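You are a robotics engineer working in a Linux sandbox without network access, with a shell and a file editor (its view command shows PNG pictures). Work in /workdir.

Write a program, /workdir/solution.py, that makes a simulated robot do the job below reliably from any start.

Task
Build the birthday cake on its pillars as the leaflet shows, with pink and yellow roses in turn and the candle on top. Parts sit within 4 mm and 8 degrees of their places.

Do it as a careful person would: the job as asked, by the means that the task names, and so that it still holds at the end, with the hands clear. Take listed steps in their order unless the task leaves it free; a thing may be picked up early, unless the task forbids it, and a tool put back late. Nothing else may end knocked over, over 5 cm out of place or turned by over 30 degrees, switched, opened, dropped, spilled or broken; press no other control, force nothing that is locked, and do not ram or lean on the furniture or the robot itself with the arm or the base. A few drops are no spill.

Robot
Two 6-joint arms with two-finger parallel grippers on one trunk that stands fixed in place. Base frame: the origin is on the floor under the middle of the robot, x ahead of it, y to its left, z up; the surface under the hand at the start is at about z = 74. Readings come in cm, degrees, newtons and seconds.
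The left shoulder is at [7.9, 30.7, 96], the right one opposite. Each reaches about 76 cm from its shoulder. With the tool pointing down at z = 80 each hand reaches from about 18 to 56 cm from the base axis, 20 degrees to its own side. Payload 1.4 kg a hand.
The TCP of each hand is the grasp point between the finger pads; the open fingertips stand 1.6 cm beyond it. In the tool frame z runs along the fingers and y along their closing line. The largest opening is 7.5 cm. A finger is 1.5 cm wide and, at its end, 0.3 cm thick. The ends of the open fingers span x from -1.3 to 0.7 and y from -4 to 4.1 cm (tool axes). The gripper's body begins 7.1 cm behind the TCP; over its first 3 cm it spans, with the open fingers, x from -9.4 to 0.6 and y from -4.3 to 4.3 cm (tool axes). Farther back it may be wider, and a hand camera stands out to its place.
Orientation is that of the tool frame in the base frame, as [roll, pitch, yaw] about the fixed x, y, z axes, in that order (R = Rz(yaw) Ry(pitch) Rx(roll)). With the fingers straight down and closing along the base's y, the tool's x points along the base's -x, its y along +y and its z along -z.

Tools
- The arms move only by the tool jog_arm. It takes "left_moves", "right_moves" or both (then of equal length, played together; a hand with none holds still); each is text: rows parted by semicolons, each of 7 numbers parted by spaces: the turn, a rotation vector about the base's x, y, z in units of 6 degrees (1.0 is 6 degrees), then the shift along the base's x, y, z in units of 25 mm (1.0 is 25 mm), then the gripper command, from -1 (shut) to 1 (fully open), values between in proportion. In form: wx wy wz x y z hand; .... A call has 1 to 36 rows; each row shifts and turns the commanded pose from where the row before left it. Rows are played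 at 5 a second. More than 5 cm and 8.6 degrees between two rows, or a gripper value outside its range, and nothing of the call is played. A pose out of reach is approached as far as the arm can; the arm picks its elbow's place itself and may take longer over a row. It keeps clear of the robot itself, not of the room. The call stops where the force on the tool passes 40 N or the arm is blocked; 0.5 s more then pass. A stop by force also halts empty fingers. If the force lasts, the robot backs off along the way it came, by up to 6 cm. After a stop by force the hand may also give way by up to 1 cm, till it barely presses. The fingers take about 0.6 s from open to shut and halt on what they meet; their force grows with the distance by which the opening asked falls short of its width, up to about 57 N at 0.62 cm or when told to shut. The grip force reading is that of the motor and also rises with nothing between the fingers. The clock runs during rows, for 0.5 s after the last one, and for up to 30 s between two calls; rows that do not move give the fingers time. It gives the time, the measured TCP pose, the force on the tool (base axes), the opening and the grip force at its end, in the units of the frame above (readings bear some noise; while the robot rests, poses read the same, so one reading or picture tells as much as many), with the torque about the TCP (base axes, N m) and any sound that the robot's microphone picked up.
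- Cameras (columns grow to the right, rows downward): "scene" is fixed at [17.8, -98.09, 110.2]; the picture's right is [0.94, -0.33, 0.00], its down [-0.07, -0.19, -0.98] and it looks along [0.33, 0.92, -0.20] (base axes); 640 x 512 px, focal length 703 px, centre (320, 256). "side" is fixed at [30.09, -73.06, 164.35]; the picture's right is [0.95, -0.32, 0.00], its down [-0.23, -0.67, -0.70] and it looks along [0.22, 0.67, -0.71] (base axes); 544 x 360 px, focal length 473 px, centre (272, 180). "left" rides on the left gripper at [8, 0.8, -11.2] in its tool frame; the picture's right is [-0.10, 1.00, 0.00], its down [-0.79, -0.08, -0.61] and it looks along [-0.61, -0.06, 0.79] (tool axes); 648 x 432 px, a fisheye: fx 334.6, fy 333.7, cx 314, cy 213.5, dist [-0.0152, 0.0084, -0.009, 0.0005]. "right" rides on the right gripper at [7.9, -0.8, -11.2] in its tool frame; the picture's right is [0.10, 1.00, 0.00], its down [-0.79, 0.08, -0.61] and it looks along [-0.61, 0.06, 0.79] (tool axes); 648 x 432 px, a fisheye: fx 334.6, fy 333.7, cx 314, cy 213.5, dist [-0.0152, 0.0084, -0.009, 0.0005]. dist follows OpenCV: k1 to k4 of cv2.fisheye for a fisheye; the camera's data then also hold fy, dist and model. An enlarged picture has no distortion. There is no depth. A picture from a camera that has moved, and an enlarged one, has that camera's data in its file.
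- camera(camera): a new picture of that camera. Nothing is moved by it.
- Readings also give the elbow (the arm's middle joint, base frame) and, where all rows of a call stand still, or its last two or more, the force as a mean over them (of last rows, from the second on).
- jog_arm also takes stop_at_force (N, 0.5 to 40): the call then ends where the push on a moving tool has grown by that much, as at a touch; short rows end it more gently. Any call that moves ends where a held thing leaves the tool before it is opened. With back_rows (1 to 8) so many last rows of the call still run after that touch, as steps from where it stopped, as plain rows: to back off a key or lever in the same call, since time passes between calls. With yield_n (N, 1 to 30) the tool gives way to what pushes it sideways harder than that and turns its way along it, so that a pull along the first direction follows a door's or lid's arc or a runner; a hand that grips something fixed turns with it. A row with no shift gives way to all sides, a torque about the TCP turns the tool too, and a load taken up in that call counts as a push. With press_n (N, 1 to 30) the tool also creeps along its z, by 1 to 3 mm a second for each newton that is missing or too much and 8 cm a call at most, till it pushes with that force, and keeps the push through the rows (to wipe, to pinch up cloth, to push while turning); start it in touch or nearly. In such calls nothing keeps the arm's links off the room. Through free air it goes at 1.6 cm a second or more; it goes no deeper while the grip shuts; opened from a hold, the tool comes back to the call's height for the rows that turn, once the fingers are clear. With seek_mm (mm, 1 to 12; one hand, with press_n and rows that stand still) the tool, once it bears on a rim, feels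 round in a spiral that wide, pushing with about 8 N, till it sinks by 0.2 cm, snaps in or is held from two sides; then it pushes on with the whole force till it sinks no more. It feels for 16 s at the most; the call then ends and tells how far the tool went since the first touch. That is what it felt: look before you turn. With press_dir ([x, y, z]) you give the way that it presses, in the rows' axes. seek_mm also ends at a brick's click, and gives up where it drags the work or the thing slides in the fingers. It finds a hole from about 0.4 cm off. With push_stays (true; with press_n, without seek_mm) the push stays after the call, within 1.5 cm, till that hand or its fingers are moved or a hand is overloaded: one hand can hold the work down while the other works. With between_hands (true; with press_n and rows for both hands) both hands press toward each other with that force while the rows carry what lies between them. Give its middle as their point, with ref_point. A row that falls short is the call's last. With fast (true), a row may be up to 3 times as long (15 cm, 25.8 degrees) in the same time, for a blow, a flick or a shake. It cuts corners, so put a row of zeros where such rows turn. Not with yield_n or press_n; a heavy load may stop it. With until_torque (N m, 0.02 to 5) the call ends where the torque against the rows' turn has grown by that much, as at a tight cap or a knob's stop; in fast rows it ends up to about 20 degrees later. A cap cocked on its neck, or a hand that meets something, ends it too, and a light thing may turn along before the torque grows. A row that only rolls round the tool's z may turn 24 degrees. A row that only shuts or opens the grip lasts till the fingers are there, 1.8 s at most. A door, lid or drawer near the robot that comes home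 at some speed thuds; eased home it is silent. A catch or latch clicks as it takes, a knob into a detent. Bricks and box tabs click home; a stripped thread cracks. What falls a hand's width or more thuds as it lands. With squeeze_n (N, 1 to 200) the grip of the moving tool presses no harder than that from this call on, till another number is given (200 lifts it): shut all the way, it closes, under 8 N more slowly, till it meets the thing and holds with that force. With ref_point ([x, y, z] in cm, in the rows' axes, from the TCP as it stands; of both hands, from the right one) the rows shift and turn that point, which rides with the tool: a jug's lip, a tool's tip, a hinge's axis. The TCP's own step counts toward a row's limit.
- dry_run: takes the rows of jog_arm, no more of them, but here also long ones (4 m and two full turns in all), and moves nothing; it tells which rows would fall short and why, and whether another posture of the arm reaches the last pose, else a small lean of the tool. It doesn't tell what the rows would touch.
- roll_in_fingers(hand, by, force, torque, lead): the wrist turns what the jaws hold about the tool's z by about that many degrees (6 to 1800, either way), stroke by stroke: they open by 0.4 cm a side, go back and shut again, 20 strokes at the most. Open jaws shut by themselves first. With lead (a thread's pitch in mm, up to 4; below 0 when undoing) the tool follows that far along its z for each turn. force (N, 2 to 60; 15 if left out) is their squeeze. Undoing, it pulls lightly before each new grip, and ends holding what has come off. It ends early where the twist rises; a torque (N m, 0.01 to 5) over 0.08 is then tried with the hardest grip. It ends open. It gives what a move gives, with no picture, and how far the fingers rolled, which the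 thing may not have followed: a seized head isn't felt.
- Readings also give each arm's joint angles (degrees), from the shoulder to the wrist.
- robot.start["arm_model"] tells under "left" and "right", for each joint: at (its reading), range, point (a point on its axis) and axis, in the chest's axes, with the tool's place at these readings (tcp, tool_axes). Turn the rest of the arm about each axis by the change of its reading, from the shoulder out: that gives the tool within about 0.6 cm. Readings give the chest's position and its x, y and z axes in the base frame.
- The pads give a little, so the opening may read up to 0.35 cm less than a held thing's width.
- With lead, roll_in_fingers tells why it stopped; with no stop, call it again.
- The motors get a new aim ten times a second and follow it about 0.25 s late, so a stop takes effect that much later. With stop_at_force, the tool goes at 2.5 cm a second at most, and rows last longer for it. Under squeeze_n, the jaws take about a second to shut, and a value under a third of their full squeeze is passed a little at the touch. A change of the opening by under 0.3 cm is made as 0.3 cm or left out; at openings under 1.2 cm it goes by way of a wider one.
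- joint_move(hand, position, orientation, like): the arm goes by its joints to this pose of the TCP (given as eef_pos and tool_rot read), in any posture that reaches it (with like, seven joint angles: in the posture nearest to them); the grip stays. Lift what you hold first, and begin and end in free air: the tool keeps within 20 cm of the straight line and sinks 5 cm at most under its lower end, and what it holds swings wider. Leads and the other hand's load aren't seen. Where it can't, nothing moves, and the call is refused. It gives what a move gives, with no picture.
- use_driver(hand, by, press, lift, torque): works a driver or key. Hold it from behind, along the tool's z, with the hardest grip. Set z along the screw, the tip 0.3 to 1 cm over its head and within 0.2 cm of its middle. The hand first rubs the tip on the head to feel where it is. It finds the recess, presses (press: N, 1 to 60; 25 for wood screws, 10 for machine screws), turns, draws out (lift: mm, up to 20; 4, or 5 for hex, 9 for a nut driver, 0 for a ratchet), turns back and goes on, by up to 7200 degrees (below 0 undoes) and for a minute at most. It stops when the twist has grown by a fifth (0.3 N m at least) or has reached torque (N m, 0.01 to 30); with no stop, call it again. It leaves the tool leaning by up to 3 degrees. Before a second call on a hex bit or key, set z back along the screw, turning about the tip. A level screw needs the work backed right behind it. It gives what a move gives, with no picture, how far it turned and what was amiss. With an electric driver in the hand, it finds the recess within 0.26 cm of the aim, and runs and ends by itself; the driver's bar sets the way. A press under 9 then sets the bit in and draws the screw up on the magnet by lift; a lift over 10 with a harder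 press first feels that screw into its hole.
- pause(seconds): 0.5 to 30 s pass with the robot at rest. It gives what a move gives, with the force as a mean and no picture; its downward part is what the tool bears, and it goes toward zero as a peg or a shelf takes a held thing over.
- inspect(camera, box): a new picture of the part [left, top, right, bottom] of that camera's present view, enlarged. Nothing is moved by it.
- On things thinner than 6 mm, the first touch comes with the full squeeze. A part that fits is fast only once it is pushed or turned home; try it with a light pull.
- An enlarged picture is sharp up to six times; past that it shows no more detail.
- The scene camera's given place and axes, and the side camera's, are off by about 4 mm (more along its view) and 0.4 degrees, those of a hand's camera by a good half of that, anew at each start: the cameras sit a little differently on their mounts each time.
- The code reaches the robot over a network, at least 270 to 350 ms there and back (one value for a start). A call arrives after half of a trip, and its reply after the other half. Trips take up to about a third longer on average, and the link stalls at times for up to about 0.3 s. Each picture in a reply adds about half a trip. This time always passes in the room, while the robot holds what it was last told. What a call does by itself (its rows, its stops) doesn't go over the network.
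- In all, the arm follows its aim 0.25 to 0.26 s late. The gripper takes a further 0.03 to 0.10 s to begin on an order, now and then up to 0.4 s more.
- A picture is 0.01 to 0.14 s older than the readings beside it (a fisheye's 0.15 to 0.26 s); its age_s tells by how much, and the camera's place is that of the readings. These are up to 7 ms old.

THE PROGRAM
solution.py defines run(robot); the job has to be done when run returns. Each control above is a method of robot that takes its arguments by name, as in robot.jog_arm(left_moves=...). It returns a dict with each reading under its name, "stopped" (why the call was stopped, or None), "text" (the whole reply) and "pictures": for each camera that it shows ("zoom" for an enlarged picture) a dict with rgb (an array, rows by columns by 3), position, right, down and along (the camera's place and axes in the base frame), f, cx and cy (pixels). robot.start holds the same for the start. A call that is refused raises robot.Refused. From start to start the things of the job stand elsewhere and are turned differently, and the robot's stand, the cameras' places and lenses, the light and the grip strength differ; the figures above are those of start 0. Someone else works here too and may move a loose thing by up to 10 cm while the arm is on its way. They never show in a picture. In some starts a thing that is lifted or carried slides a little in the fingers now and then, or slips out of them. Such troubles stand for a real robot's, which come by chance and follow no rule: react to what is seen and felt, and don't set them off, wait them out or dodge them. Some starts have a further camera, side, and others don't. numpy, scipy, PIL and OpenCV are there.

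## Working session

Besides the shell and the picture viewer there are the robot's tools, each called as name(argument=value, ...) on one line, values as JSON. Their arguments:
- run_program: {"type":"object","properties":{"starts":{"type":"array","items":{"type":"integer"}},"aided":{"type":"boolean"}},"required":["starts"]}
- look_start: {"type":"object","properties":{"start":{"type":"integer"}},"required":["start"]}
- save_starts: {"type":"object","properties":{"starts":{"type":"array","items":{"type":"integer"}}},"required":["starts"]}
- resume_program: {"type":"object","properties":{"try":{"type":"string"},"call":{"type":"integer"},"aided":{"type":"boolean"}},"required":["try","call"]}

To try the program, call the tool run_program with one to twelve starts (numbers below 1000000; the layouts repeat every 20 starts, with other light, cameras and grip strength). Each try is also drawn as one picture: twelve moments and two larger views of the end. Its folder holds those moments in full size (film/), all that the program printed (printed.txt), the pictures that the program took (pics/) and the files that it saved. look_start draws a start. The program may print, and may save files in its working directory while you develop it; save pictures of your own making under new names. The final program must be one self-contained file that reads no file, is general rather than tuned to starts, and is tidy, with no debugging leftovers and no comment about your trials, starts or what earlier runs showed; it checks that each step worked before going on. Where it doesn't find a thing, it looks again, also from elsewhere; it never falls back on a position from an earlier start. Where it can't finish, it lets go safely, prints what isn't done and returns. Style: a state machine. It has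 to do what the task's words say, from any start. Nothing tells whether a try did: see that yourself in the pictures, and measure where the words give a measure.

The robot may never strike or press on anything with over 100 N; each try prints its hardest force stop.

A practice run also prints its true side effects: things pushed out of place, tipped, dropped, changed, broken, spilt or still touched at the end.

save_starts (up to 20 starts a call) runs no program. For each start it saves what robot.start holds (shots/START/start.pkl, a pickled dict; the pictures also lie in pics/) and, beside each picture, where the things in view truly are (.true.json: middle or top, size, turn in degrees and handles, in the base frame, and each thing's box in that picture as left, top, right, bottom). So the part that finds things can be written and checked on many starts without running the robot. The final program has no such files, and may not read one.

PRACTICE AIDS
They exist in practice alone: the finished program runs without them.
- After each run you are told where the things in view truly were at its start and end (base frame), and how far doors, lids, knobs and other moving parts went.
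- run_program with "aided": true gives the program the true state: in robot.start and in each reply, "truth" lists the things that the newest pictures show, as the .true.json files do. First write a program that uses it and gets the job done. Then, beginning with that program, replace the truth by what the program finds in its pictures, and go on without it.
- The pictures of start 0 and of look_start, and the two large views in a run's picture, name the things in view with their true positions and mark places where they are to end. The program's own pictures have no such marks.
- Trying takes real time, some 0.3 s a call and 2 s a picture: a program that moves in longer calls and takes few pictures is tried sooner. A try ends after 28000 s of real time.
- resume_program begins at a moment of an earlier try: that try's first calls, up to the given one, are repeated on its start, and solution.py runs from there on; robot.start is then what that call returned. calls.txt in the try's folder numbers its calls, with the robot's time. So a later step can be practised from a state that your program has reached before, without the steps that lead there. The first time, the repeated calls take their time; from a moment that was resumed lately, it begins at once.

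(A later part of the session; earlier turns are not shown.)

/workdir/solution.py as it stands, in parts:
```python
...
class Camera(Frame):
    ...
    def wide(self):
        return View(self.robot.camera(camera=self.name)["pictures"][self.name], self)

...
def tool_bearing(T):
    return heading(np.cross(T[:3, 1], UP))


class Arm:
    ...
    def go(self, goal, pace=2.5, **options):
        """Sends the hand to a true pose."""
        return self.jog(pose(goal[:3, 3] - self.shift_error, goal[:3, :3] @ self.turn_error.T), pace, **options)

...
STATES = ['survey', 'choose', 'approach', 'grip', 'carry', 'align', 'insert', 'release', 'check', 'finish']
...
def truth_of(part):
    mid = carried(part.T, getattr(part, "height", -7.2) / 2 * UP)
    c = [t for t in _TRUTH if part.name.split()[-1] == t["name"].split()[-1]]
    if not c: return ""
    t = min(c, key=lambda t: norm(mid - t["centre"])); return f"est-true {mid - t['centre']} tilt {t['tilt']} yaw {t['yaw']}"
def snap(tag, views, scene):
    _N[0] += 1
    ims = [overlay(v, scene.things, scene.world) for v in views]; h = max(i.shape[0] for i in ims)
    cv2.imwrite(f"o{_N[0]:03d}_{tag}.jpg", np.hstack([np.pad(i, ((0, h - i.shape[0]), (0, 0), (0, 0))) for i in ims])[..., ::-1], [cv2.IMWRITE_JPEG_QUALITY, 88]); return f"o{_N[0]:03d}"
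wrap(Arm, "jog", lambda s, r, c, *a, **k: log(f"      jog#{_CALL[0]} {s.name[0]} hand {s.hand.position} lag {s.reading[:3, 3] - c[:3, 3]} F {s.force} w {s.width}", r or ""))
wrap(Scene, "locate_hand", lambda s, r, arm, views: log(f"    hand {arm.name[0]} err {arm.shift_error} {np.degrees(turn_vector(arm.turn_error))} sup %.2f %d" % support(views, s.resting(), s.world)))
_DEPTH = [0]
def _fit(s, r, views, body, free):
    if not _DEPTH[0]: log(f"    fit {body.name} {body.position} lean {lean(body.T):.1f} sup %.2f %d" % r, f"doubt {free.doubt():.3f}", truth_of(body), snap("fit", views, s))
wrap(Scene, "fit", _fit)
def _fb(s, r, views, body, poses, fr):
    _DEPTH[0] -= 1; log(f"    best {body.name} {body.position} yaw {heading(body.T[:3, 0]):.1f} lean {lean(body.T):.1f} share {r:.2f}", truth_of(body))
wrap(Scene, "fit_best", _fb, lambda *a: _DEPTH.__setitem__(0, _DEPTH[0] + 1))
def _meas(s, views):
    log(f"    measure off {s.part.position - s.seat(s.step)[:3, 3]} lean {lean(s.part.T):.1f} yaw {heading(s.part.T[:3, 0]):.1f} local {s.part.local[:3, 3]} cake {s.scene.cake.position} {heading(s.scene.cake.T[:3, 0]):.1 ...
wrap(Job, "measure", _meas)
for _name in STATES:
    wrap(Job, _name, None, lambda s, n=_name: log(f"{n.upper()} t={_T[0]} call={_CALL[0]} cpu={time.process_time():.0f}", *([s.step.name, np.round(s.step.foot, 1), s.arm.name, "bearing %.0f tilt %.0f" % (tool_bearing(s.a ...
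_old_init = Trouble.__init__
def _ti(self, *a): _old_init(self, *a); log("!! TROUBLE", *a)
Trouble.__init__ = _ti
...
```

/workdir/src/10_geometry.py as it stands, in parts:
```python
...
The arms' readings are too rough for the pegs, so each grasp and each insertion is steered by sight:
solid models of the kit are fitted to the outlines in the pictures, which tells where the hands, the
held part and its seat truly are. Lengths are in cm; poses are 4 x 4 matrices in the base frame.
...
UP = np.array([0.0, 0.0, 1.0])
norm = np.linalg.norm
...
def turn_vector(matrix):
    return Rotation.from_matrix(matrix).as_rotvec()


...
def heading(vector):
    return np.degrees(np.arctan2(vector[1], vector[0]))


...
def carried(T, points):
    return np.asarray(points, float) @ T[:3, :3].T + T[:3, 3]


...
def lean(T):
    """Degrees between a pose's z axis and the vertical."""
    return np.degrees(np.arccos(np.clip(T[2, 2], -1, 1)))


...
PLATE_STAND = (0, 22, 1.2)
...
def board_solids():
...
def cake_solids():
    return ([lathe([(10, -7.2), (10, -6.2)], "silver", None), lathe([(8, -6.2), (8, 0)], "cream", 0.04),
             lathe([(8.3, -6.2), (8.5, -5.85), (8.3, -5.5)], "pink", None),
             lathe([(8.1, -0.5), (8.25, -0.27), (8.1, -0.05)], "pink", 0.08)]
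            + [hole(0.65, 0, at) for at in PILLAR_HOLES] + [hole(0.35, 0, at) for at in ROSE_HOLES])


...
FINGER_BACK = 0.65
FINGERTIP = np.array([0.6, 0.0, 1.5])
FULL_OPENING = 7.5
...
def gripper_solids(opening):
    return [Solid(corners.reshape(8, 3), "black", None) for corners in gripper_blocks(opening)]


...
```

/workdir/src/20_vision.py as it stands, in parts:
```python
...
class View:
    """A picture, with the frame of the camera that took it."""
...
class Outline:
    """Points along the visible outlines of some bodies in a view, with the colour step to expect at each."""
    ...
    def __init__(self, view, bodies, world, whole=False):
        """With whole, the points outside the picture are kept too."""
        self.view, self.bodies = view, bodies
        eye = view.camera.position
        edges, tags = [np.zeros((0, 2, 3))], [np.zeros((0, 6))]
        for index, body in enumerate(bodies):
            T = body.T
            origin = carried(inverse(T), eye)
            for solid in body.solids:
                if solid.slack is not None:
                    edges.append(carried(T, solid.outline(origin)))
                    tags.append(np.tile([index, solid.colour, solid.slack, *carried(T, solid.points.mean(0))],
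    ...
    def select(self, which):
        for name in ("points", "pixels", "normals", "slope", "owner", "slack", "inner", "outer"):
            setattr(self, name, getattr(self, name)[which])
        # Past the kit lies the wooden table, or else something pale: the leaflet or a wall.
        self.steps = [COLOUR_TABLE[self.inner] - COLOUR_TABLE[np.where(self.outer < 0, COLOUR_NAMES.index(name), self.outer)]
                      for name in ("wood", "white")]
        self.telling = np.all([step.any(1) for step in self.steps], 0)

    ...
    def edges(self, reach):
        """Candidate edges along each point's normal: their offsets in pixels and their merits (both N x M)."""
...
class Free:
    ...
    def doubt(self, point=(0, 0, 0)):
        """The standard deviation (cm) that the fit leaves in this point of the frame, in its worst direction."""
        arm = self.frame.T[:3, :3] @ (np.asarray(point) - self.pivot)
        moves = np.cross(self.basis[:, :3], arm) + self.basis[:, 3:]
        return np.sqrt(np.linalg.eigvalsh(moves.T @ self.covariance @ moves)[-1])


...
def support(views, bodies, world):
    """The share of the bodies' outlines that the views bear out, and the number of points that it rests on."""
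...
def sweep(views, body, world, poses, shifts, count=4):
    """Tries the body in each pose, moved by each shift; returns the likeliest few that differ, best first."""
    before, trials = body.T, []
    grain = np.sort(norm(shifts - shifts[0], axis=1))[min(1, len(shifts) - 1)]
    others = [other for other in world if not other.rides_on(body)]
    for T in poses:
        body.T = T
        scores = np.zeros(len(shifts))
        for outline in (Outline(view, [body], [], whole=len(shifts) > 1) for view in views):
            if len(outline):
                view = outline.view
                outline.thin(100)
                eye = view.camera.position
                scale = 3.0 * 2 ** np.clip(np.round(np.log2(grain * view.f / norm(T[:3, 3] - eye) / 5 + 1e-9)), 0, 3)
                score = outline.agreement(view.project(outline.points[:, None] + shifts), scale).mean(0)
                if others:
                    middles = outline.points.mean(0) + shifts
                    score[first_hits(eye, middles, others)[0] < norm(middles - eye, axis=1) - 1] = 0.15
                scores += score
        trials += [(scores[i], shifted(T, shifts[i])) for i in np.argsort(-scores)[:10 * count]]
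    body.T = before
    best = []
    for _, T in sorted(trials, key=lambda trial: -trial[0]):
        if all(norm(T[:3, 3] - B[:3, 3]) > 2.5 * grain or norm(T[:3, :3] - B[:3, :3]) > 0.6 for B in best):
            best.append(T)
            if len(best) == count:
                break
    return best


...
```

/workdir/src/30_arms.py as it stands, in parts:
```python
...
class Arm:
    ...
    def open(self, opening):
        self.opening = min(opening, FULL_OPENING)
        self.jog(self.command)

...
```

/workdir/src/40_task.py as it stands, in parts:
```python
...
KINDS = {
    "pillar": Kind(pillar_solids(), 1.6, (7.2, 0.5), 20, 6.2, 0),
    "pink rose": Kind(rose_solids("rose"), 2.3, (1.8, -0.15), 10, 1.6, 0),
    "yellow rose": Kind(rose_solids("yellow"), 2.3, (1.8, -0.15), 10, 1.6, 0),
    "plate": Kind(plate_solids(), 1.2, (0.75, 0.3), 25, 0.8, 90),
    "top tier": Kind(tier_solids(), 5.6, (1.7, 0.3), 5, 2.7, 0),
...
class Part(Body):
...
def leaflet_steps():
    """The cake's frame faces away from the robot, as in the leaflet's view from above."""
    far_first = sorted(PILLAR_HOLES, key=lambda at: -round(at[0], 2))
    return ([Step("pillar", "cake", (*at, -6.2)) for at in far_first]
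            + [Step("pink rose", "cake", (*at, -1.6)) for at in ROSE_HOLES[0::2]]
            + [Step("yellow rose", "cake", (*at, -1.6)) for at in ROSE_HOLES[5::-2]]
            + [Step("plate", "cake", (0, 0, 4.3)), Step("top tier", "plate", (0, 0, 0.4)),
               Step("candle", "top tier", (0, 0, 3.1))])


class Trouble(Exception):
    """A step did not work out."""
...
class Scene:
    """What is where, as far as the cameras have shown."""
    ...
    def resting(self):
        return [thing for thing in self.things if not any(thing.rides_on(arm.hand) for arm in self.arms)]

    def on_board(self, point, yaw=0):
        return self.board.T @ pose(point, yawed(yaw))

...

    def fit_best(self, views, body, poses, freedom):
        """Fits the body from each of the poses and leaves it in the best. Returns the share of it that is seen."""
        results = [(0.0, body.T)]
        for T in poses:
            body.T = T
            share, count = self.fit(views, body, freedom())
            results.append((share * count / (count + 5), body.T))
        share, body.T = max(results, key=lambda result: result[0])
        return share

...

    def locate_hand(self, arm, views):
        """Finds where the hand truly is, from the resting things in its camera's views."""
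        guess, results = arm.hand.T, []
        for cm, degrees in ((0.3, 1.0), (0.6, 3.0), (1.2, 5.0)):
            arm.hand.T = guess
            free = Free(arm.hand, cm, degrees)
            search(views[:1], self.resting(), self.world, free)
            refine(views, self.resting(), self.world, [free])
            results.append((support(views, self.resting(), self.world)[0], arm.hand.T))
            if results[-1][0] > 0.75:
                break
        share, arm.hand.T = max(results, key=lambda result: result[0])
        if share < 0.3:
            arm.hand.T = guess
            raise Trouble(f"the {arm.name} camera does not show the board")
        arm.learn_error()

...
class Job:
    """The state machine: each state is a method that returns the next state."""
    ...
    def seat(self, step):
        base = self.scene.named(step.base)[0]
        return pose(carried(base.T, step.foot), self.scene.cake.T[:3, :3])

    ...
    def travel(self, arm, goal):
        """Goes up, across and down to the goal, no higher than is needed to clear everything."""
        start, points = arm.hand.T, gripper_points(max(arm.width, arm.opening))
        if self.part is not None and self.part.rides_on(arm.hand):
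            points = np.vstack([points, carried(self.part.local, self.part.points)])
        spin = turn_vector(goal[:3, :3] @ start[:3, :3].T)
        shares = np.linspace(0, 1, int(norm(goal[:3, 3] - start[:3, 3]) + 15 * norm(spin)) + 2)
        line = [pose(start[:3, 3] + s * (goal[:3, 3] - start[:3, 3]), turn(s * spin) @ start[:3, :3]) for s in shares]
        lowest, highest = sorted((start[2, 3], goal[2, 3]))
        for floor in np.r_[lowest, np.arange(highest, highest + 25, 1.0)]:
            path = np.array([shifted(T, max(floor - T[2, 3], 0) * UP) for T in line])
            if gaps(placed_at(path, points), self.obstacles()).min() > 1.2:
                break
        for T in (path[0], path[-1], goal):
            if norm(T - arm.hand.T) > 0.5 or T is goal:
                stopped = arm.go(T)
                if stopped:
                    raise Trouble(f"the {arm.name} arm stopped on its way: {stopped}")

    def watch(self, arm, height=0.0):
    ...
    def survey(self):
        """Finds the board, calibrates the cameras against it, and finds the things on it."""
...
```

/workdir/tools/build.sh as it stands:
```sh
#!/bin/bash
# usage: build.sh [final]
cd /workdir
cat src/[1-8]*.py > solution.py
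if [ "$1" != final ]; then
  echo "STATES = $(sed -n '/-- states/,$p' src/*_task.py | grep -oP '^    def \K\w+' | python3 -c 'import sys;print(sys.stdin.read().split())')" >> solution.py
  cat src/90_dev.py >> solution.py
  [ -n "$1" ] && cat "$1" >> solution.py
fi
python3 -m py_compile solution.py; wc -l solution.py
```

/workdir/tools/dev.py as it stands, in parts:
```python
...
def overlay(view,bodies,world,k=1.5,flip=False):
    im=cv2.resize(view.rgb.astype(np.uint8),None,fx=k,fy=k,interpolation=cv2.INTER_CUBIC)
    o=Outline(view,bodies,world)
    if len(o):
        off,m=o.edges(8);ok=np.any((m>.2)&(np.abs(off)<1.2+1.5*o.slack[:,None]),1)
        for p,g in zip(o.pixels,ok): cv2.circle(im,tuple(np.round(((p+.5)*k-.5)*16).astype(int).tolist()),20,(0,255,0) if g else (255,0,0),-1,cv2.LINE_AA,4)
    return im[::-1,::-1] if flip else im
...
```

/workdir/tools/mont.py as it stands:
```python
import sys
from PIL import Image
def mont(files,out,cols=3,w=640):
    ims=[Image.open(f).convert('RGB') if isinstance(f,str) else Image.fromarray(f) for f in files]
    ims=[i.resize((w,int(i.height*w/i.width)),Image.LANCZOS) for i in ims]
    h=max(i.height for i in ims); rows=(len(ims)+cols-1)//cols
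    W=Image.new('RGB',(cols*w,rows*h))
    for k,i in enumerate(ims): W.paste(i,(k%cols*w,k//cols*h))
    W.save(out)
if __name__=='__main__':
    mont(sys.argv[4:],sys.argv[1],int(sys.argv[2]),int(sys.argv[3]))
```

```bash
cd /workdir && ls runs/006_start1 | tail -12; cat > /tmp/a.py <<'E'
import pickle
f=open('/workdir/runs/006_start1/replies.pkl','rb');R=[]
try:
    while 1:R.append(pickle.load(f))
except EOFError:pass
print(len(R))
for i in (250,207):
    print(R[i][0],R[i][1]);print(R[i][2]['text'])
print(R[251][2].get('truth')[:3]); print(R[251][2]['text'][:1500])
E
python3 /tmp/a.py
```

```text
o039_measure.jpg
o040_measure.jpg
o041_measure.jpg
o042_fit.jpg
o043_fit.jpg
o044_fit.jpg
o045_fit.jpg
o046_crash.jpg
pics
printed.txt
replies.pkl
solution.py
254
jog_arm {'left_moves': '0.00000 0.00000 0.00000 0.00000 0.00000 0.00000 -1.00000; 0.00000 0.00000 0.00000 0.00000 0.00000 0.00000 -1.00000; 0.00000 0.00000 0.00000 0.00000 0.00000 0.00000 -1.00000; 0.00000 0.00000 0.00000 0.00000 0.00000 0.00000 -1.00000', 'squeeze_n': 10}
time_s: 376.4
left_eef_pos: [45.09, 29.08, 77.92]
left_tool_rot: [-177.9, 32.6, 136.4]
left_contact_force: [-0.6, 0.5, 1.9]
left_mean force: [-0.61, 1.09, 1.49]
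left_torque: [-0.09, 0.03, -0.05]
left_gripper_width: 3.72
left_grasp_force: 7.7
left_joint angles: [-5.0, 30.0, 0.0, 118.3, 10.4, 64.6, -44.4]
left_elbow: [21.2, 31.31, 118.92]
right_eef_pos: [46.62, -15.62, 94.43]
right_tool_rot: [-178.8, 32.9, -115.0]
right_contact_force: [-0.3, -0.2, -0.4]
right_mean force: [0.14, -0.08, -0.3]
right_torque: [0.0, 0.01, 0.0]
right_gripper_width: 7.5
right_grasp_force: 0.0
right_joint angles: [14.3, 20.6, 0.0, 90.3, 45.9, 66.0, -45.3]
right_elbow: [16.89, -27.18, 120.69]
left joints allow a turn about the tool's z of: [70.0, -170.0]
chest position: [-0.01, 0.01, 96.0]
chest axes: [[1.0, 0.0, 0.0], [0.0, 1.0, 0.0], [0.0, 0.0, 1.0]]
jog_arm {'left_moves': '0.00000 0.00000 0.00000 0.00000 0.00000 0.00000 -1.00000; 0.00000 0.00000 0.00000 0.00000 0.00000 0.00000 -1.00000; 0.00000 0.00000 0.00000 0.00000 0.00000 0.00000 -1.00000; 0.00000 0.00000 0.00000 0.00000 0.00000 0.00000 -1.00000', 'squeeze_n': 10}
time_s: 314.8
left_eef_pos: [45.03, 15.68, 78.33]
left_tool_rot: [179.2, 39.9, -158.1]
left_contact_force: [-0.7, -0.6, 0.4]
left_mean force: [-0.49, 0.46, 1.1]
left_torque: [0.01, 0.02, 0.01]
left_gripper_width: 2.16
left_grasp_force: 10.2
left_joint angles: [28.1, 31.2, 0.0, 118.5, 2.7, 120.0, 42.8]
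left_elbow: [19.82, 22.59, 118.59]
right_eef_pos: [46.62, -15.62, 94.42]
right_tool_rot: [-178.8, 32.9, -115.0]
right_contact_force: [-0.3, -0.4, -0.2]
right_mean force: [0.09, -0.05, -0.3]
right_torque: [0.01, -0.05, -0.02]
right_gripper_width: 7.5
right_grasp_force: 0.1
right_joint angles: [14.3, 20.6, 0.0, 90.3, 45.8, 66.0, -45.3]
right_elbow: [16.89, -27.18, 120.69]
left joints allow a turn about the tool's z of: [170.0, -70.0]
chest position: [-0.01, 0.01, 96.0]
chest axes: [[1.0, 0.0, 0.0], [0.0, 1.0, 0.0], [0.0, 0.0, 1.0]]
[{'name': 'cake pillar', 'centre': [55.7, 2.4, 81.6], 'size': [1.6, 1.6, 11.3], 'yaw': -122.0, 'tilt': 0, 'foot_top_z': [76.0, 87.3]}, {'name': 'cake pillar', 'centre': [50.9, 2.4, 81.6], 'size': [1.6, 1.6, 11.3], 'yaw': -111.0, 'tilt': 0, 'foot_top_z': [76.0, 87.3]}, {'name': 'cake pillar', 'centre': [50.9, -2.4, 81.6], 'size': [1.6, 1.6, 11.3], 'yaw': -69.0, 'tilt': 0, 'foot_top_z': [76.0, 87.3]}]
taken
```

View /workdir/runs/006_start1/o046_crash.jpg

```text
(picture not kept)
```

```bash
cd /workdir && cat >> tools/dev.py <<'E'
def replies(run):
    f=open(f'/workdir/runs/{run}/replies.pkl','rb');R=[]
    try:
        while 1:R.append(pickle.load(f))
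    except (EOFError,pickle.UnpicklingError):pass
    return R
def decode(o):
    o=dict(o);o['pictures']={k:dict(v,rgb=cv2.imdecode(v['rgb'],1)) for k,v in o.get('pictures',{}).items()};return o
class Replay:
    class Refused(Exception):pass
    def __init__(s,run): s.R=replies(run);s.i=0;s.start=decode(s.R[0][2])
    def __getattr__(s,name):
        def f(**kw):
            s.i+=1;assert s.R[s.i][0]==name,(s.i,name,s.R[s.i][0]);return decode(s.R[s.i][2])
        return f
def save(path,ims,cols=None):
    cols=cols or len(ims);h=max(i.shape[0] for i in ims);w=max(i.shape[1] for i in ims)
    ims=[np.pad(i,((0,h-i.shape[0]),(0,w-i.shape[1]),(0,0))) for i in ims]
    while len(ims)%cols: ims.append(np.zeros_like(ims[0]))
    cv2.imwrite(path,np.vstack([np.hstack(ims[i:i+cols]) for i in range(0,len(ims),cols)])[...,::-1])
E
cat > /tmp/a.py <<'E'
exec(open('/workdir/tools/dev.py').read())
r=Replay('006_start1');j=Job(r)
V=[]
old=Scene.find_standing
def fs(s,views,*a): V[:]=views;return old(s,views,*a)
Scene.find_standing=fs
j.survey();s=j.scene
p=Part('plate',s.on_board(PLATE_STAND));s.things.append(p)
print([support([v],[p],s.world) for v in V])
save('/tmp/o.png',[overlay(v,[p],s.world,1.3,v.camera.parent is not None) for v in V],2)
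E
python3 /tmp/a.py
```

```text
[(np.float64(0.6363636363636364), 11), (np.float64(0.8421052631578947), 19), (np.float64(1.0), 52), (np.float64(0.9583333333333334), 24)]
```

View /tmp/o.png

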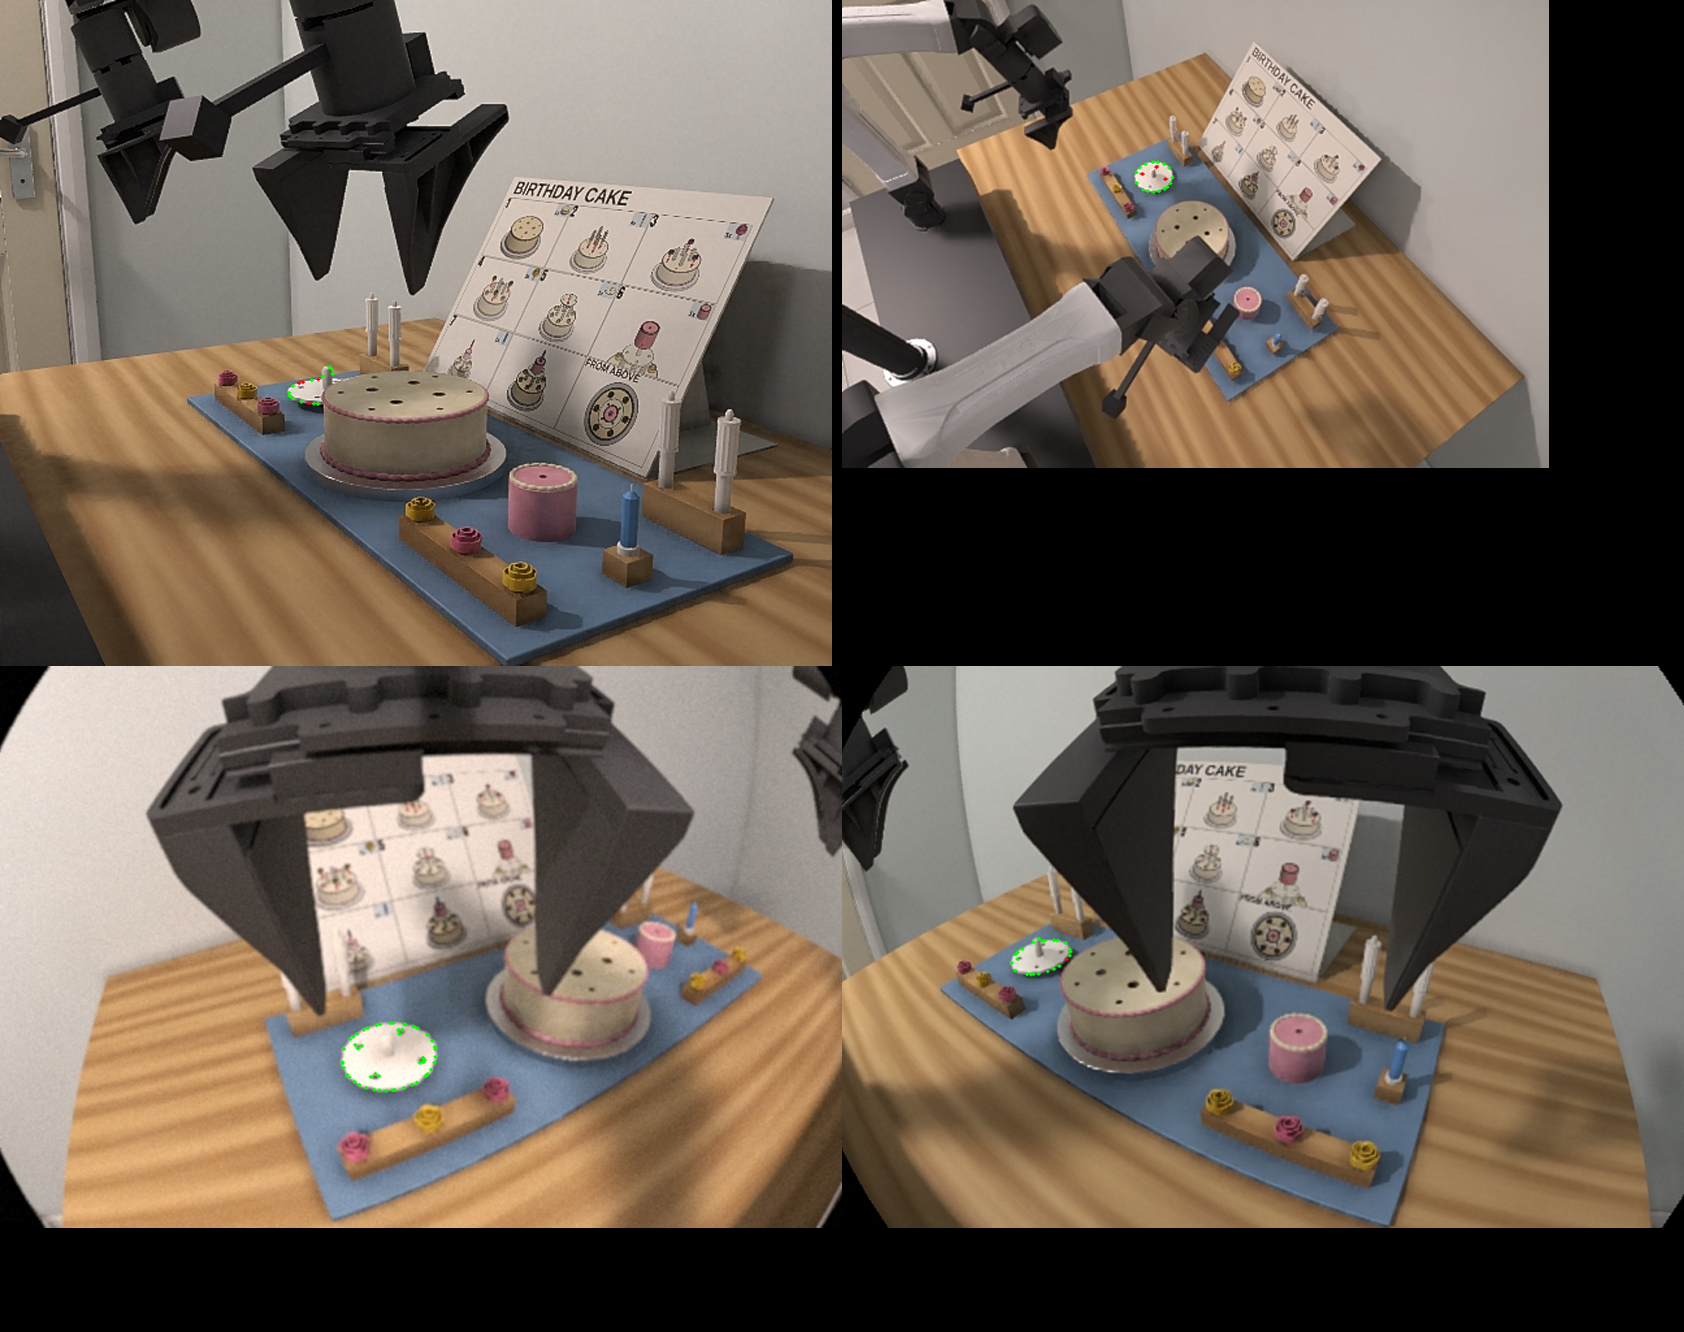

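```bash
cd /workdir && python3 - <<'E'
import re
def sub(f,a,b,n=1):
    s=open(f).read();assert a in s,(f,a);open(f,'w').write(s.replace(a,b) if n==0 else s.replace(a,b,n))
v='src/20_vision.py'
sub(v,'''        """With whole, the points outside the picture are kept too."""
        self.view, self.bodies = view, bodies
''','''        """whole is for an outline that is to be tried elsewhere: it keeps the points outside the picture."""
        self.view, self.bodies = view, bodies
        # Past the kit lies the wooden table, or else something pale: the leaflet or a wall.
        self.backdrops = ("wood", "blue", "cream") if whole else ("wood", "white")
''')
sub(v,'''        # Past the kit lies the wooden table, or else something pale: the leaflet or a wall.
        self.steps''','''        self.steps''')
sub(v,'for name in ("wood", "white")]','for name in self.backdrops]')
sub(v,'whole=len(shifts) > 1','whole=True')
g='src/10_geometry.py'
sub(g,'FINGERTIP = np.array([0.6, 0.0, 1.5])','FINGERTIP = np.array([0.7, 0.0, 1.6])')
t='src/40_task.py'
sub(t,'(1.8, -0.15)','(1.95, -0.2)',0)
sub(t,'(7.2, 0.5), 20, 6.2','(7.1, 0.5), 20, 6.0')
sub(t,'(0.75, 0.3)','(0.8, 0.3)')
sub(t,'(*at, -6.2)','(*at, -6.0)')
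sub(t,'(0, 0, 4.3)','(0, 0, 4.5)')
sub(t,'''        for T in (path[0], path[-1], goal):
            if norm(T - arm.hand.T) > 0.5 or T is goal:
                stopped = arm.go(T)
                if stopped:
                    raise Trouble(f"the {arm.name} arm stopped on its way: {stopped}")
''','''        corners = [T for T, end in ((path[0], start), (path[-1], goal)) if T[2, 3] > end[2, 3] + 0.3]
        for T in corners + [goal]:
            stopped = arm.go(T)
            if stopped:
                raise Trouble(f"the {arm.name} arm stopped on its way: {stopped}")
''')
E
cat > src/90_dev.py <<'E'


# ---- development hooks (never part of the final file)
import pickle, time, traceback, base64, zlib, io
_LOG = open("log.txt", "w"); _N = [0]; _TRUTH = []; _T = [0]; _CALL = [0]; _SAVED = {}
np.set_printoptions(suppress=True, linewidth=200, precision=2)
def log(*a): print(*a, file=_LOG, flush=True)
def overlay(view, bodies, world, k=1.0):
    im = cv2.resize(view.rgb.astype(np.uint8), None, fx=k, fy=k, interpolation=cv2.INTER_CUBIC)
    o = Outline(view, bodies, world)
    if len(o):
        off, m = o.edges(8); ok = np.any((m > .2) & (np.abs(off) < 1.2 + 1.5 * o.slack[:, None]), 1)
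        for p, g in zip(o.pixels, ok): cv2.circle(im, tuple(np.round(((p + .5) * k - .5) * 16).astype(int).tolist()), 16, (0, 255, 0) if g else (255, 0, 0), -1, cv2.LINE_AA, 4)
    return im[::-1, ::-1] if view.camera.parent is not None else im
class Spy:
    def __init__(s, r): s._r = r; s.start = r.start; s.Refused = r.Refused; s._f = open("replies.pkl", "wb"); s._keep("start", {}, r.start)
    def _keep(s, name, kw, o):
        o = dict(o); o["pictures"] = {k: dict(v, rgb=cv2.imencode(".jpg", v["rgb"], [cv2.IMWRITE_JPEG_QUALITY, 97, cv2.IMWRITE_JPEG_SAMPLING_FACTOR, 0x111111])[1]) for k, v in o.get("pictures", {}).items()}
        pickle.dump((name, kw, o), s._f); s._f.flush()
    def __getattr__(s, name):
        def f(**kw):
            _CALL[0] += 1
            o = getattr(s._r, name)(**kw)
            if o.get("truth"): _TRUTH[:] = o["truth"] + _TRUTH[:25]
            if name == "jog_arm": _TRUTH[:] = []
            _T[0] = o.get("time_s", _T[0])
            if name == "jog_arm":
                extra = [l for l in o["text"].split("\n") if not l.startswith(("left", "right", "chest", "time"))]
                if extra: log("      !! text", extra)
            s._keep(name, kw, o)
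            return o
        return f
class _Pick(pickle.Pickler):
    def persistent_id(s, o):
        if isinstance(o, Spy): return ("robot",)
        if isinstance(o, type) and globals().get(o.__name__) is o and o.__module__ == Spy.__module__: return ("class", o.__name__)
        if isinstance(o, View): return ("view", {k: v for k, v in o.picture.items() if k != "rgb"}, o.rgb.shape, o.camera)
        for k, kind in KINDS.items():
            if o is kind: return ("kind", k)
            if o is kind.solids: return ("solids", k)
        if isinstance(o, Solid): return ("none",)
        if isinstance(o, Exception): return ("none",)
def thaw(blob, robot):
    class U(pickle.Unpickler):
        def persistent_load(s, p):
            return {"robot": lambda: robot, "class": lambda: globals()[p[1]], "kind": lambda: KINDS[p[1]], "solids": lambda: KINDS[p[1]].solids, "none": lambda: None,
                    "view": lambda: View(dict(p[1], rgb=np.zeros(p[2], np.uint8)), p[3])}[p[0]]()
    name, job = U(io.BytesIO(zlib.decompress(blob))).load()
    job.scene.board.solids, job.scene.cake.solids = board_solids(), cake_solids()
    for a in job.scene.arms: a.hand.solids = gripper_solids(a.width)
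    return name, job
def freeze(job, name):
    b = io.BytesIO(); _Pick(b).dump((name, job)); _SAVED.setdefault(_CALL[0], zlib.compress(b.getvalue()))
    pickle.dump(_SAVED, open("states.pkl", "wb"))
def wrap(cls, name, after=None, before=None):
    old = getattr(cls, name)
    def new(self, *a, **k):
        if before: before(self, *a, **k)
        r = old(self, *a, **k)
        if after: after(self, r, *a, **k)
        return r
    new.__name__ = name
    setattr(cls, name, new)
def truth_of(part):
    mid = carried(part.T, getattr(part, "height", -7.2) / 2 * UP)
    c = [t for t in _TRUTH if part.name.split()[-1] == t["name"].split()[-1] and "centre" in t]
    if not c: return ""
    t = min(c, key=lambda t: norm(mid - t["centre"])); return f"est-true {mid - t['centre']} tilt {t['tilt']} yaw {t['yaw']}"
def snap(tag, views, scene):
    _N[0] += 1
    ims = [overlay(v, scene.things, scene.world) for v in views]; h = max(i.shape[0] for i in ims)
    cv2.imwrite(f"o{_N[0]:03d}.jpg", np.hstack([np.pad(i, ((0, h - i.shape[0]), (0, 0), (0, 0))) for i in ims])[..., ::-1], [cv2.IMWRITE_JPEG_QUALITY, 80]); return f"o{_N[0]:03d}"
wrap(Arm, "jog", lambda s, r, c, *a, **k: log(f"      jog#{_CALL[0]} {s.name[0]} hand {s.hand.position} lag {s.reading[:3, 3] - c[:3, 3]} F {s.force} w {s.width}", r or ""))
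wrap(Scene, "locate_hand", lambda s, r, arm, views: log(f"    hand {arm.name[0]} err {arm.shift_error} {np.degrees(turn_vector(arm.turn_error))} sup %.2f %d" % support(views, s.resting(), s.world)))
_DEPTH = [0]
def _fit(s, r, views, body, free):
    if not _DEPTH[0]: log(f"    fit {body.name} {body.position} lean {lean(body.T):.1f} sup %.2f %d" % r, f"doubt {free.doubt():.3f}", truth_of(body), snap("fit", views, s))
wrap(Scene, "fit", _fit)
def _fb(s, r, views, body, poses, fr):
    _DEPTH[0] -= 1; log(f"    best {body.name} {body.position} yaw {heading(body.T[:3, 0]):.1f} lean {lean(body.T):.1f} share {r:.2f}", truth_of(body))
wrap(Scene, "fit_best", _fb, lambda *a: _DEPTH.__setitem__(0, _DEPTH[0] + 1))
def _meas(s, views):
    log(f"    measure off {s.part.position - s.seat(s.step)[:3, 3]} lean {lean(s.part.T):.1f} yaw {heading(s.part.T[:3, 0]):.1f} local {s.part.local[:3, 3]} cake {s.scene.cake.position} {heading(s.scene.cake.T[:3, 0]):.1f}", ["%.2f/%d" % support([v], [s.part], s.scene.world) for v in views], truth_of(s.part), snap("measure", views, s.scene))
wrap(Job, "measure", _meas)
def _enter(s, n):
    freeze(s, n)
    log(f"{n.upper()} t={_T[0]} call={_CALL[0]} cpu={time.process_time():.0f}", *([s.step.name, np.round(s.step.foot, 1), s.arm.name, "bearing %.0f tilt %.0f" % (tool_bearing(s.arm.hand.T), 180 - lean(s.arm.hand.T))] if s.arm and s.step else []))
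for _name in STATES:
    wrap(Job, _name, None, lambda s, n=_name: _enter(s, n))
_old_init = Trouble.__init__
def _ti(self, *a): _old_init(self, *a); log("!! TROUBLE", *a)
Trouble.__init__ = _ti
RESUME = None
def run(robot):
    if RESUME:
        name, job = thaw(base64.b64decode(RESUME), Spy(robot))
        def first():
            del job.survey
            return getattr(job, name)
        job.survey = first
    else: job = Job(Spy(robot))
    try: job.run()
    except Exception:
        log(traceback.format_exc()); print(traceback.format_exc()[-200:])
        snap("crash", [c.wide() for c in job.scene.fixed[:1] + [a.camera for a in job.scene.arms]], job.scene)
E
cat > tools/resume.sh <<'E'
#!/bin/bash
# usage: resume.sh RUN CALL
cd /workdir
python3 -c "
import pickle,base64
S=pickle.load(open('runs/$1/states.pkl','rb'));print('RESUME =',base64.b64encode(S[$2]))" > /tmp/resume.py && tools/build.sh /tmp/resume.py
E
chmod +x tools/resume.sh; python3 /tmp/a.py && cat > /tmp/b.py <<'E'
exec(open('/workdir/tools/dev.py').read())
import os;os.makedirs('/tmp/w',exist_ok=True);os.chdir('/tmp/w')
r=Replay('006_start1')
import runpy
G=runpy.run_path('/workdir/solution.py')
try:G['run'](r)
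except Exception as e:print(repr(e))
S=pickle.load(open('states.pkl','rb'));print({k:len(v) for k,v in S.items()})
n,j=G['thaw'](S[6],r);print(n,[t.name for t in j.scene.things])
E
tools/build.sh; python3 /tmp/b.py; head -12 /tmp/w/log.txt; df -h /workdir | tail -1; du -sh runs/006_start1 runs/006_start1/pics
```

```text
[(np.float64(1.0), 2), (0.0, 0), (0.0, 0), (np.float64(1.0), 1)]
1265 solution.py
         ~~~~~~~~~~~~~~~~~^^^^^^^^^^^^^^^^^^
  File "/workdir/solution.py", line 1183, in f
    o = getattr(s._r, name)(**kw)
  File "<string>", line 32, in f
AssertionError: (9, 'camera', 'jog_arm')

AssertionError((10, 'camera', 'jog_arm'))
{0: 2867, 6: 10543}
choose ['board', 'cake', 'top tier', 'plate', 'pillar', 'pillar', 'pillar', 'pillar', 'pink rose', 'yellow rose', 'pink rose', 'yellow rose', 'pink rose', 'yellow rose', 'candle']
SURVEY t=0 call=0 cpu=1
    best board [55.49  0.6  75.13] yaw -0.1 lean 0.3 share 0.81 
      jog#1 l hand [35.57 26.49 98.92] lag [ 0.08 -0.11 -0.21] F [ 0.8 -0.5  1. ] w 7.5 
      jog#2 r hand [ 35.59 -25.47  99.16] lag [ 0.1  -0.07  0.03] F [1.4 0.4 1.1] w 7.5 
    best cake [53.5   0.19 81.58] yaw -0.0 lean 0.0 share 0.78 est-true [ 0.2   0.19 -0.42] tilt 0 yaw -90.0
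    best cake [53.5   0.18 81.59] yaw -0.3 lean 0.0 share 0.78 est-true [ 0.2   0.18 -0.41] tilt 0 yaw -90.0
    best top tier [ 55.5  -18.86  74.36] yaw -0.0 lean 0.0 share 0.86 est-true [ 0.2   0.14 -0.39] tilt 0 yaw -90.0
    best plate [55.57 22.2  75.58] yaw -0.0 lean 0.0 share 0.86 est-true [ 0.27  0.2  -0.37] tilt 0 yaw -90.0
    best plate [55.57 22.21 75.59] yaw 0.7 lean 0.0 share 0.88 est-true [ 0.27  0.21 -0.36] tilt 0 yaw -90.0
    best pillar [65.56 23.19 74.37] yaw -0.0 lean 0.5 share 0.56 est-true [ 0.22  0.23 -0.38] tilt 0 yaw -90.0
    best pillar [65.57 29.18 74.36] yaw -0.0 lean 0.4 share 0.42 est-true [ 0.23  0.19 -0.39] tilt 0 yaw -90.0
    best pillar [ 65.59 -22.85  74.37] yaw -0.0 lean 0.8 share 0.50 est-true [ 0.36  0.19 -0.38] tilt 0 yaw -90.0
/dev/vda        252G  1.9G   80G   3% /
97M	runs/006_start1
```

run_program(starts=[1,2,3,4], aided=true)

```text
start 1: the program ran to its end; ended at 884 s after 625 calls; force stops 0; side effects: none; picture: runs/007_start1/film.png
truly, at the start (base frame, cm): cake pillar middle [65.3, 23.0, 80.4], turned -90.0 degrees; cake pillar middle [65.3, 29.0, 80.4], turned -90.0 degrees; cake pillar middle [65.3, -29.0, 80.4], turned -90.0 degrees; cake pillar middle [65.3, -23.0, 80.4], turned -90.0 degrees; pink sugar rose middle [45.3, 16.0, 76.8], turned -90.0 degrees; yellow sugar rose middle [45.3, 22.5, 76.8], turned -90.0 degrees; pink sugar rose middle [45.3, -22.5, 76.8], turned -90.0 degrees; yellow sugar rose middle [45.3, -16.0, 76.8], turned -90.0 degrees; pink sugar rose middle [45.3, 29.0, 76.8], turned -90.0 degrees; yellow sugar rose middle [45.3, -29.0, 76.8], turned -90.0 degrees; tier plate middle [55.3, 22.0, 77.5], turned -90.0 degrees; pink top tier middle [55.3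, -19.0, 77.0], turned -90.0 degrees; blue candle middle [55.3, -29.0, 78.5], turned -90.0 degrees; iced cake middle [53.3, 0.0, 78.4], turned -90.0 degrees; blue work board middle [55.3, 0.0, 75.9], turned -90.0 degrees
truly, at the end (base frame, cm): cake pillar middle [55.7, 2.4, 81.6], turned -125.0 degrees; cake pillar middle [50.9, 2.3, 81.6], turned -108.0 degrees; cake pillar middle [50.9, -2.4, 81.6], turned -72.0 degrees; cake pillar middle [55.7, -2.4, 81.6], turned -60.0 degrees; pink sugar rose middle [58.8, 3.1, 82.0], turned -105.0 degrees; yellow sugar rose middle [53.3, 6.3, 82.0], turned -93.0 degrees; pink sugar rose middle [53.3, -6.4, 82.0], turned -61.0 degrees; yellow sugar rose middle [58.8, -3.2, 82.0], turned -157.0 degrees; pink sugar rose middle [47.9, 3.1, 82.0], turned -121.0 degrees; yellow sugar rose middle [47.8, -3.2, 82.0], turned -39.0 degrees; tier plate middle [53.3, 0.0, 88.0], turned -89.0 degrees; pink top tier middle [53.3, 0.0, 89.1], turned -70.0 degrees; blue candle middle [53.3, 0.0, 93.1], turned -56.0 degrees; iced cake middle [53.3, 0.0, 78.4], turned -90.0 degrees; blue work board middle [55.3, 0.0, 75.9], turned -90.0 degrees

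start 2: the program ran to its end; ended at 240 s after 161 calls; force stops 0; side effects: none; picture: runs/007_start2/film.png
truly, at the start (base frame, cm): cake pillar middle [65.3, 23.0, 80.4], turned -90.0 degrees; cake pillar middle [65.3, 29.0, 80.4], turned -90.0 degrees; cake pillar middle [65.3, -29.0, 80.4], turned -90.0 degrees; cake pillar middle [65.3, -23.0, 80.4], turned -90.0 degrees; pink sugar rose middle [45.3, 16.0, 76.8], turned -90.0 degrees; yellow sugar rose middle [45.3, 22.5, 76.8], turned -90.0 degrees; pink sugar rose middle [45.3, -22.5, 76.8], turned -90.0 degrees; yellow sugar rose middle [45.3, -16.0, 76.8], turned -90.0 degrees; pink sugar rose middle [45.3, 29.0, 76.8], turned -90.0 degrees; yellow sugar rose middle [45.3, -29.0, 76.8], turned -90.0 degrees; tier plate middle [55.3, 22.0, 77.5], turned -90.0 degrees; pink top tier middle [55.3, -19.0, 77.0], turned -90.0 degrees; blue candle middle [55.3, -29.0, 78.5], turned -90.0 degrees; iced cake middle [53.3, 0.0, 78.4], turned -90.0 degrees; blue work board middle [55.3, 0.0, 75.9], turned -90.0 degrees
truly, at the end (base frame, cm): cake pillar middle [55.7, 2.4, 81.6], turned -112.0 degrees; cake pillar middle [65.3, 29.0, 80.4], turned -90.0 degrees; cake pillar middle [50.9, 2.3, 81.6], turned -65.0 degrees; cake pillar middle [55.7, -2.4, 81.6], turned -60.0 degrees; pink sugar rose middle [45.3, 16.0, 76.8], turned -90.0 degrees; yellow sugar rose middle [45.3, 22.5, 76.8], turned -90.0 degrees; pink sugar rose middle [45.3, -22.5, 76.8], turned -90.0 degrees; yellow sugar rose middle [45.3, -16.0, 76.8], turned -90.0 degrees; pink sugar rose middle [45.3, 29.0, 76.8], turned -90.0 degrees; yellow sugar rose middle [45.3, -29.0, 76.8], turned -90.0 degrees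; tier plate middle [55.3, 22.0, 77.5], turned -90.0 degrees; pink top tier middle [55.3, -19.0, 77.0], turned -90.0 degrees; blue candle middle [55.3, -29.0, 78.5], turned -90.0 degrees; iced cake middle [53.3, 0.0, 78.4], turned -90.0 degrees; blue work board middle [55.3, 0.0, 75.9], turned -90.0 degrees; cake leaflet middle [81.9, -6.5, 87.3], turned -89.0 degrees
, self.arm, self.grasp = min(options, key=lambda option: option[0])
                                            ~~~^^^^^^^^^^^^^^^^^^^^^^^^^^^^^^^^^^^^^^^
ValueError: min() iterable argument is empty

start 3: the program ran to its end; ended at 140 s after 95 calls; force stops 0; side effects: none; picture: runs/007_start3/film.png
truly, at the start (base frame, cm): cake pillar middle [65.3, 23.0, 80.4], turned -90.0 degrees; cake pillar middle [65.3, 29.0, 80.4], turned -90.0 degrees; cake pillar middle [65.3, -29.0, 80.4], turned -90.0 degrees; cake pillar middle [65.3, -23.0, 80.4], turned -90.0 degrees; pink sugar rose middle [45.3, 16.0, 76.8], turned -90.0 degrees; yellow sugar rose middle [45.3, 22.5, 76.8], turned -90.0 degrees; pink sugar rose middle [45.3, -22.5, 76.8], turned -90.0 degrees; yellow sugar rose middle [45.3, -16.0, 76.8], turned -90.0 degrees; pink sugar rose middle [45.3, 29.0, 76.8], turned -90.0 degrees; yellow sugar rose middle [45.3, -29.0, 76.8], turned -90.0 degrees; tier plate middle [55.3, 22.0, 77.5], turned -90.0 degrees; pink top tier middle [55.3, -19.0, 77.0], turned -90.0 degrees; blue candle middle [55.3, -29.0, 78.5], turned -90.0 degrees; iced cake middle [53.3, 0.0, 78.4], turned -90.0 degrees; blue work board middle [55.3, 0.0, 75.9], turned -90.0 degrees
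truly, at the end (base frame, cm): cake pillar middle [65.3, 23.0, 80.4], turned -90.0 degrees; cake pillar middle [65.3, 29.0, 80.4], turned -90.0 degrees; cake pillar middle [55.7, -2.4, 81.7], turned -66.0 degrees; cake pillar middle [55.7, 2.4, 81.6], turned -58.0 degrees; pink sugar rose middle [45.3, 16.0, 76.8], turned -90.0 degrees; yellow sugar rose middle [45.3, 22.5, 76.8], turned -90.0 degrees; pink sugar rose middle [45.3, -22.5, 76.8], turned -90.0 degrees; yellow sugar rose middle [45.3, -16.0, 76.8], turned -90.0 degrees; pink sugar rose middle [45.3, 29.0, 76.8], turned -90.0 degrees; yellow sugar rose middle [45.3, -29.0, 76.8], turned -90.0 degrees; tier plate middle [55.3, 22.0, 77.5], turned -90.0 degrees; pink top tier middle [55.3, -19.0, 77.0], turned -90.0 degrees; blue candle middle [55.3, -29.0, 78.5], turned -90.0 degrees; iced cake middle [53.3, 0.0, 78.4], turned -90.0 degrees; blue work board middle [55.3, 0.0, 75.9], turned -90.0 degrees; cake leaflet middle [82.4, 5.4, 87.3], turned -89.0 degrees
, self.arm, self.grasp = min(options, key=lambda option: option[0])
                                            ~~~^^^^^^^^^^^^^^^^^^^^^^^^^^^^^^^^^^^^^^^
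ValueError: min() iterable argument is empty

start 4: the program ran to its end; ended at 216 s after 148 calls; force stops 0; side effects: none; picture: runs/007_start4/film.png
truly, at the start (base frame, cm): cake pillar middle [65.3, 23.0, 80.4], turned -90.0 degrees; cake pillar middle [65.3, 29.0, 80.4], turned -90.0 degrees; cake pillar middle [65.3, -29.0, 80.4], turned -90.0 degrees; cake pillar middle [65.3, -23.0, 80.4], turned -90.0 degrees; pink sugar rose middle [45.3, 16.0, 76.8], turned -90.0 degrees; yellow sugar rose middle [45.3, 22.5, 76.8], turned -90.0 degrees; pink sugar rose middle [45.3, -22.5, 76.8], turned -90.0 degrees; yellow sugar rose middle [45.3, -16.0, 76.8], turned -90.0 degrees; pink sugar rose middle [45.3, 29.0, 76.8], turned -90.0 degrees; yellow sugar rose middle [45.3, -29.0, 76.8], turned -90.0 degrees; tier plate middle [55.3, 22.0, 77.5], turned -90.0 degrees; pink top tier middle [55.3, -19.0, 77.0], turned -90.0 degrees; blue candle middle [55.3, -29.0, 78.5], turned -90.0 degrees; iced cake middle [53.3, 0.0, 78.4], turned -90.0 degrees; blue work board middle [55.3, 0.0, 75.9], turned -90.0 degrees
truly, at the end (base frame, cm): cake pillar middle [55.8, 2.4, 81.6], turned -112.0 degrees; cake pillar middle [65.3, 29.0, 80.4], turned -90.0 degrees; cake pillar middle [50.9, 2.4, 81.6], turned -63.0 degrees; cake pillar middle [55.7, -2.4, 81.6], turned -65.0 degrees; pink sugar rose middle [45.3, 16.0, 76.8], turned -90.0 degrees; yellow sugar rose middle [45.3, 22.5, 76.8], turned -90.0 degrees; pink sugar rose middle [45.3, -22.5, 76.8], turned -90.0 degrees; yellow sugar rose middle [45.3, -16.0, 76.8], turned -90.0 degrees; pink sugar rose middle [45.3, 29.0, 76.8], turned -90.0 degrees; yellow sugar rose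 middle [45.3, -29.0, 76.8], turned -90.0 degrees; tier plate middle [55.3, 22.0, 77.5], turned -90.0 degrees; pink top tier middle [55.3, -19.0, 77.0], turned -90.0 degrees; blue candle middle [55.3, -29.0, 78.5], turned -90.0 degrees; iced cake middle [53.3, 0.0, 78.4], turned -90.0 degrees; blue work board middle [55.3, 0.0, 75.9], turned -90.0 degrees; cake leaflet middle [83.1, -8.6, 87.3], turned -89.0 degrees
, self.arm, self.grasp = min(options, key=lambda option: option[0])
                                            ~~~^^^^^^^^^^^^^^^^^^^^^^^^^^^^^^^^^^^^^^^
ValueError: min() iterable argument is empty
```

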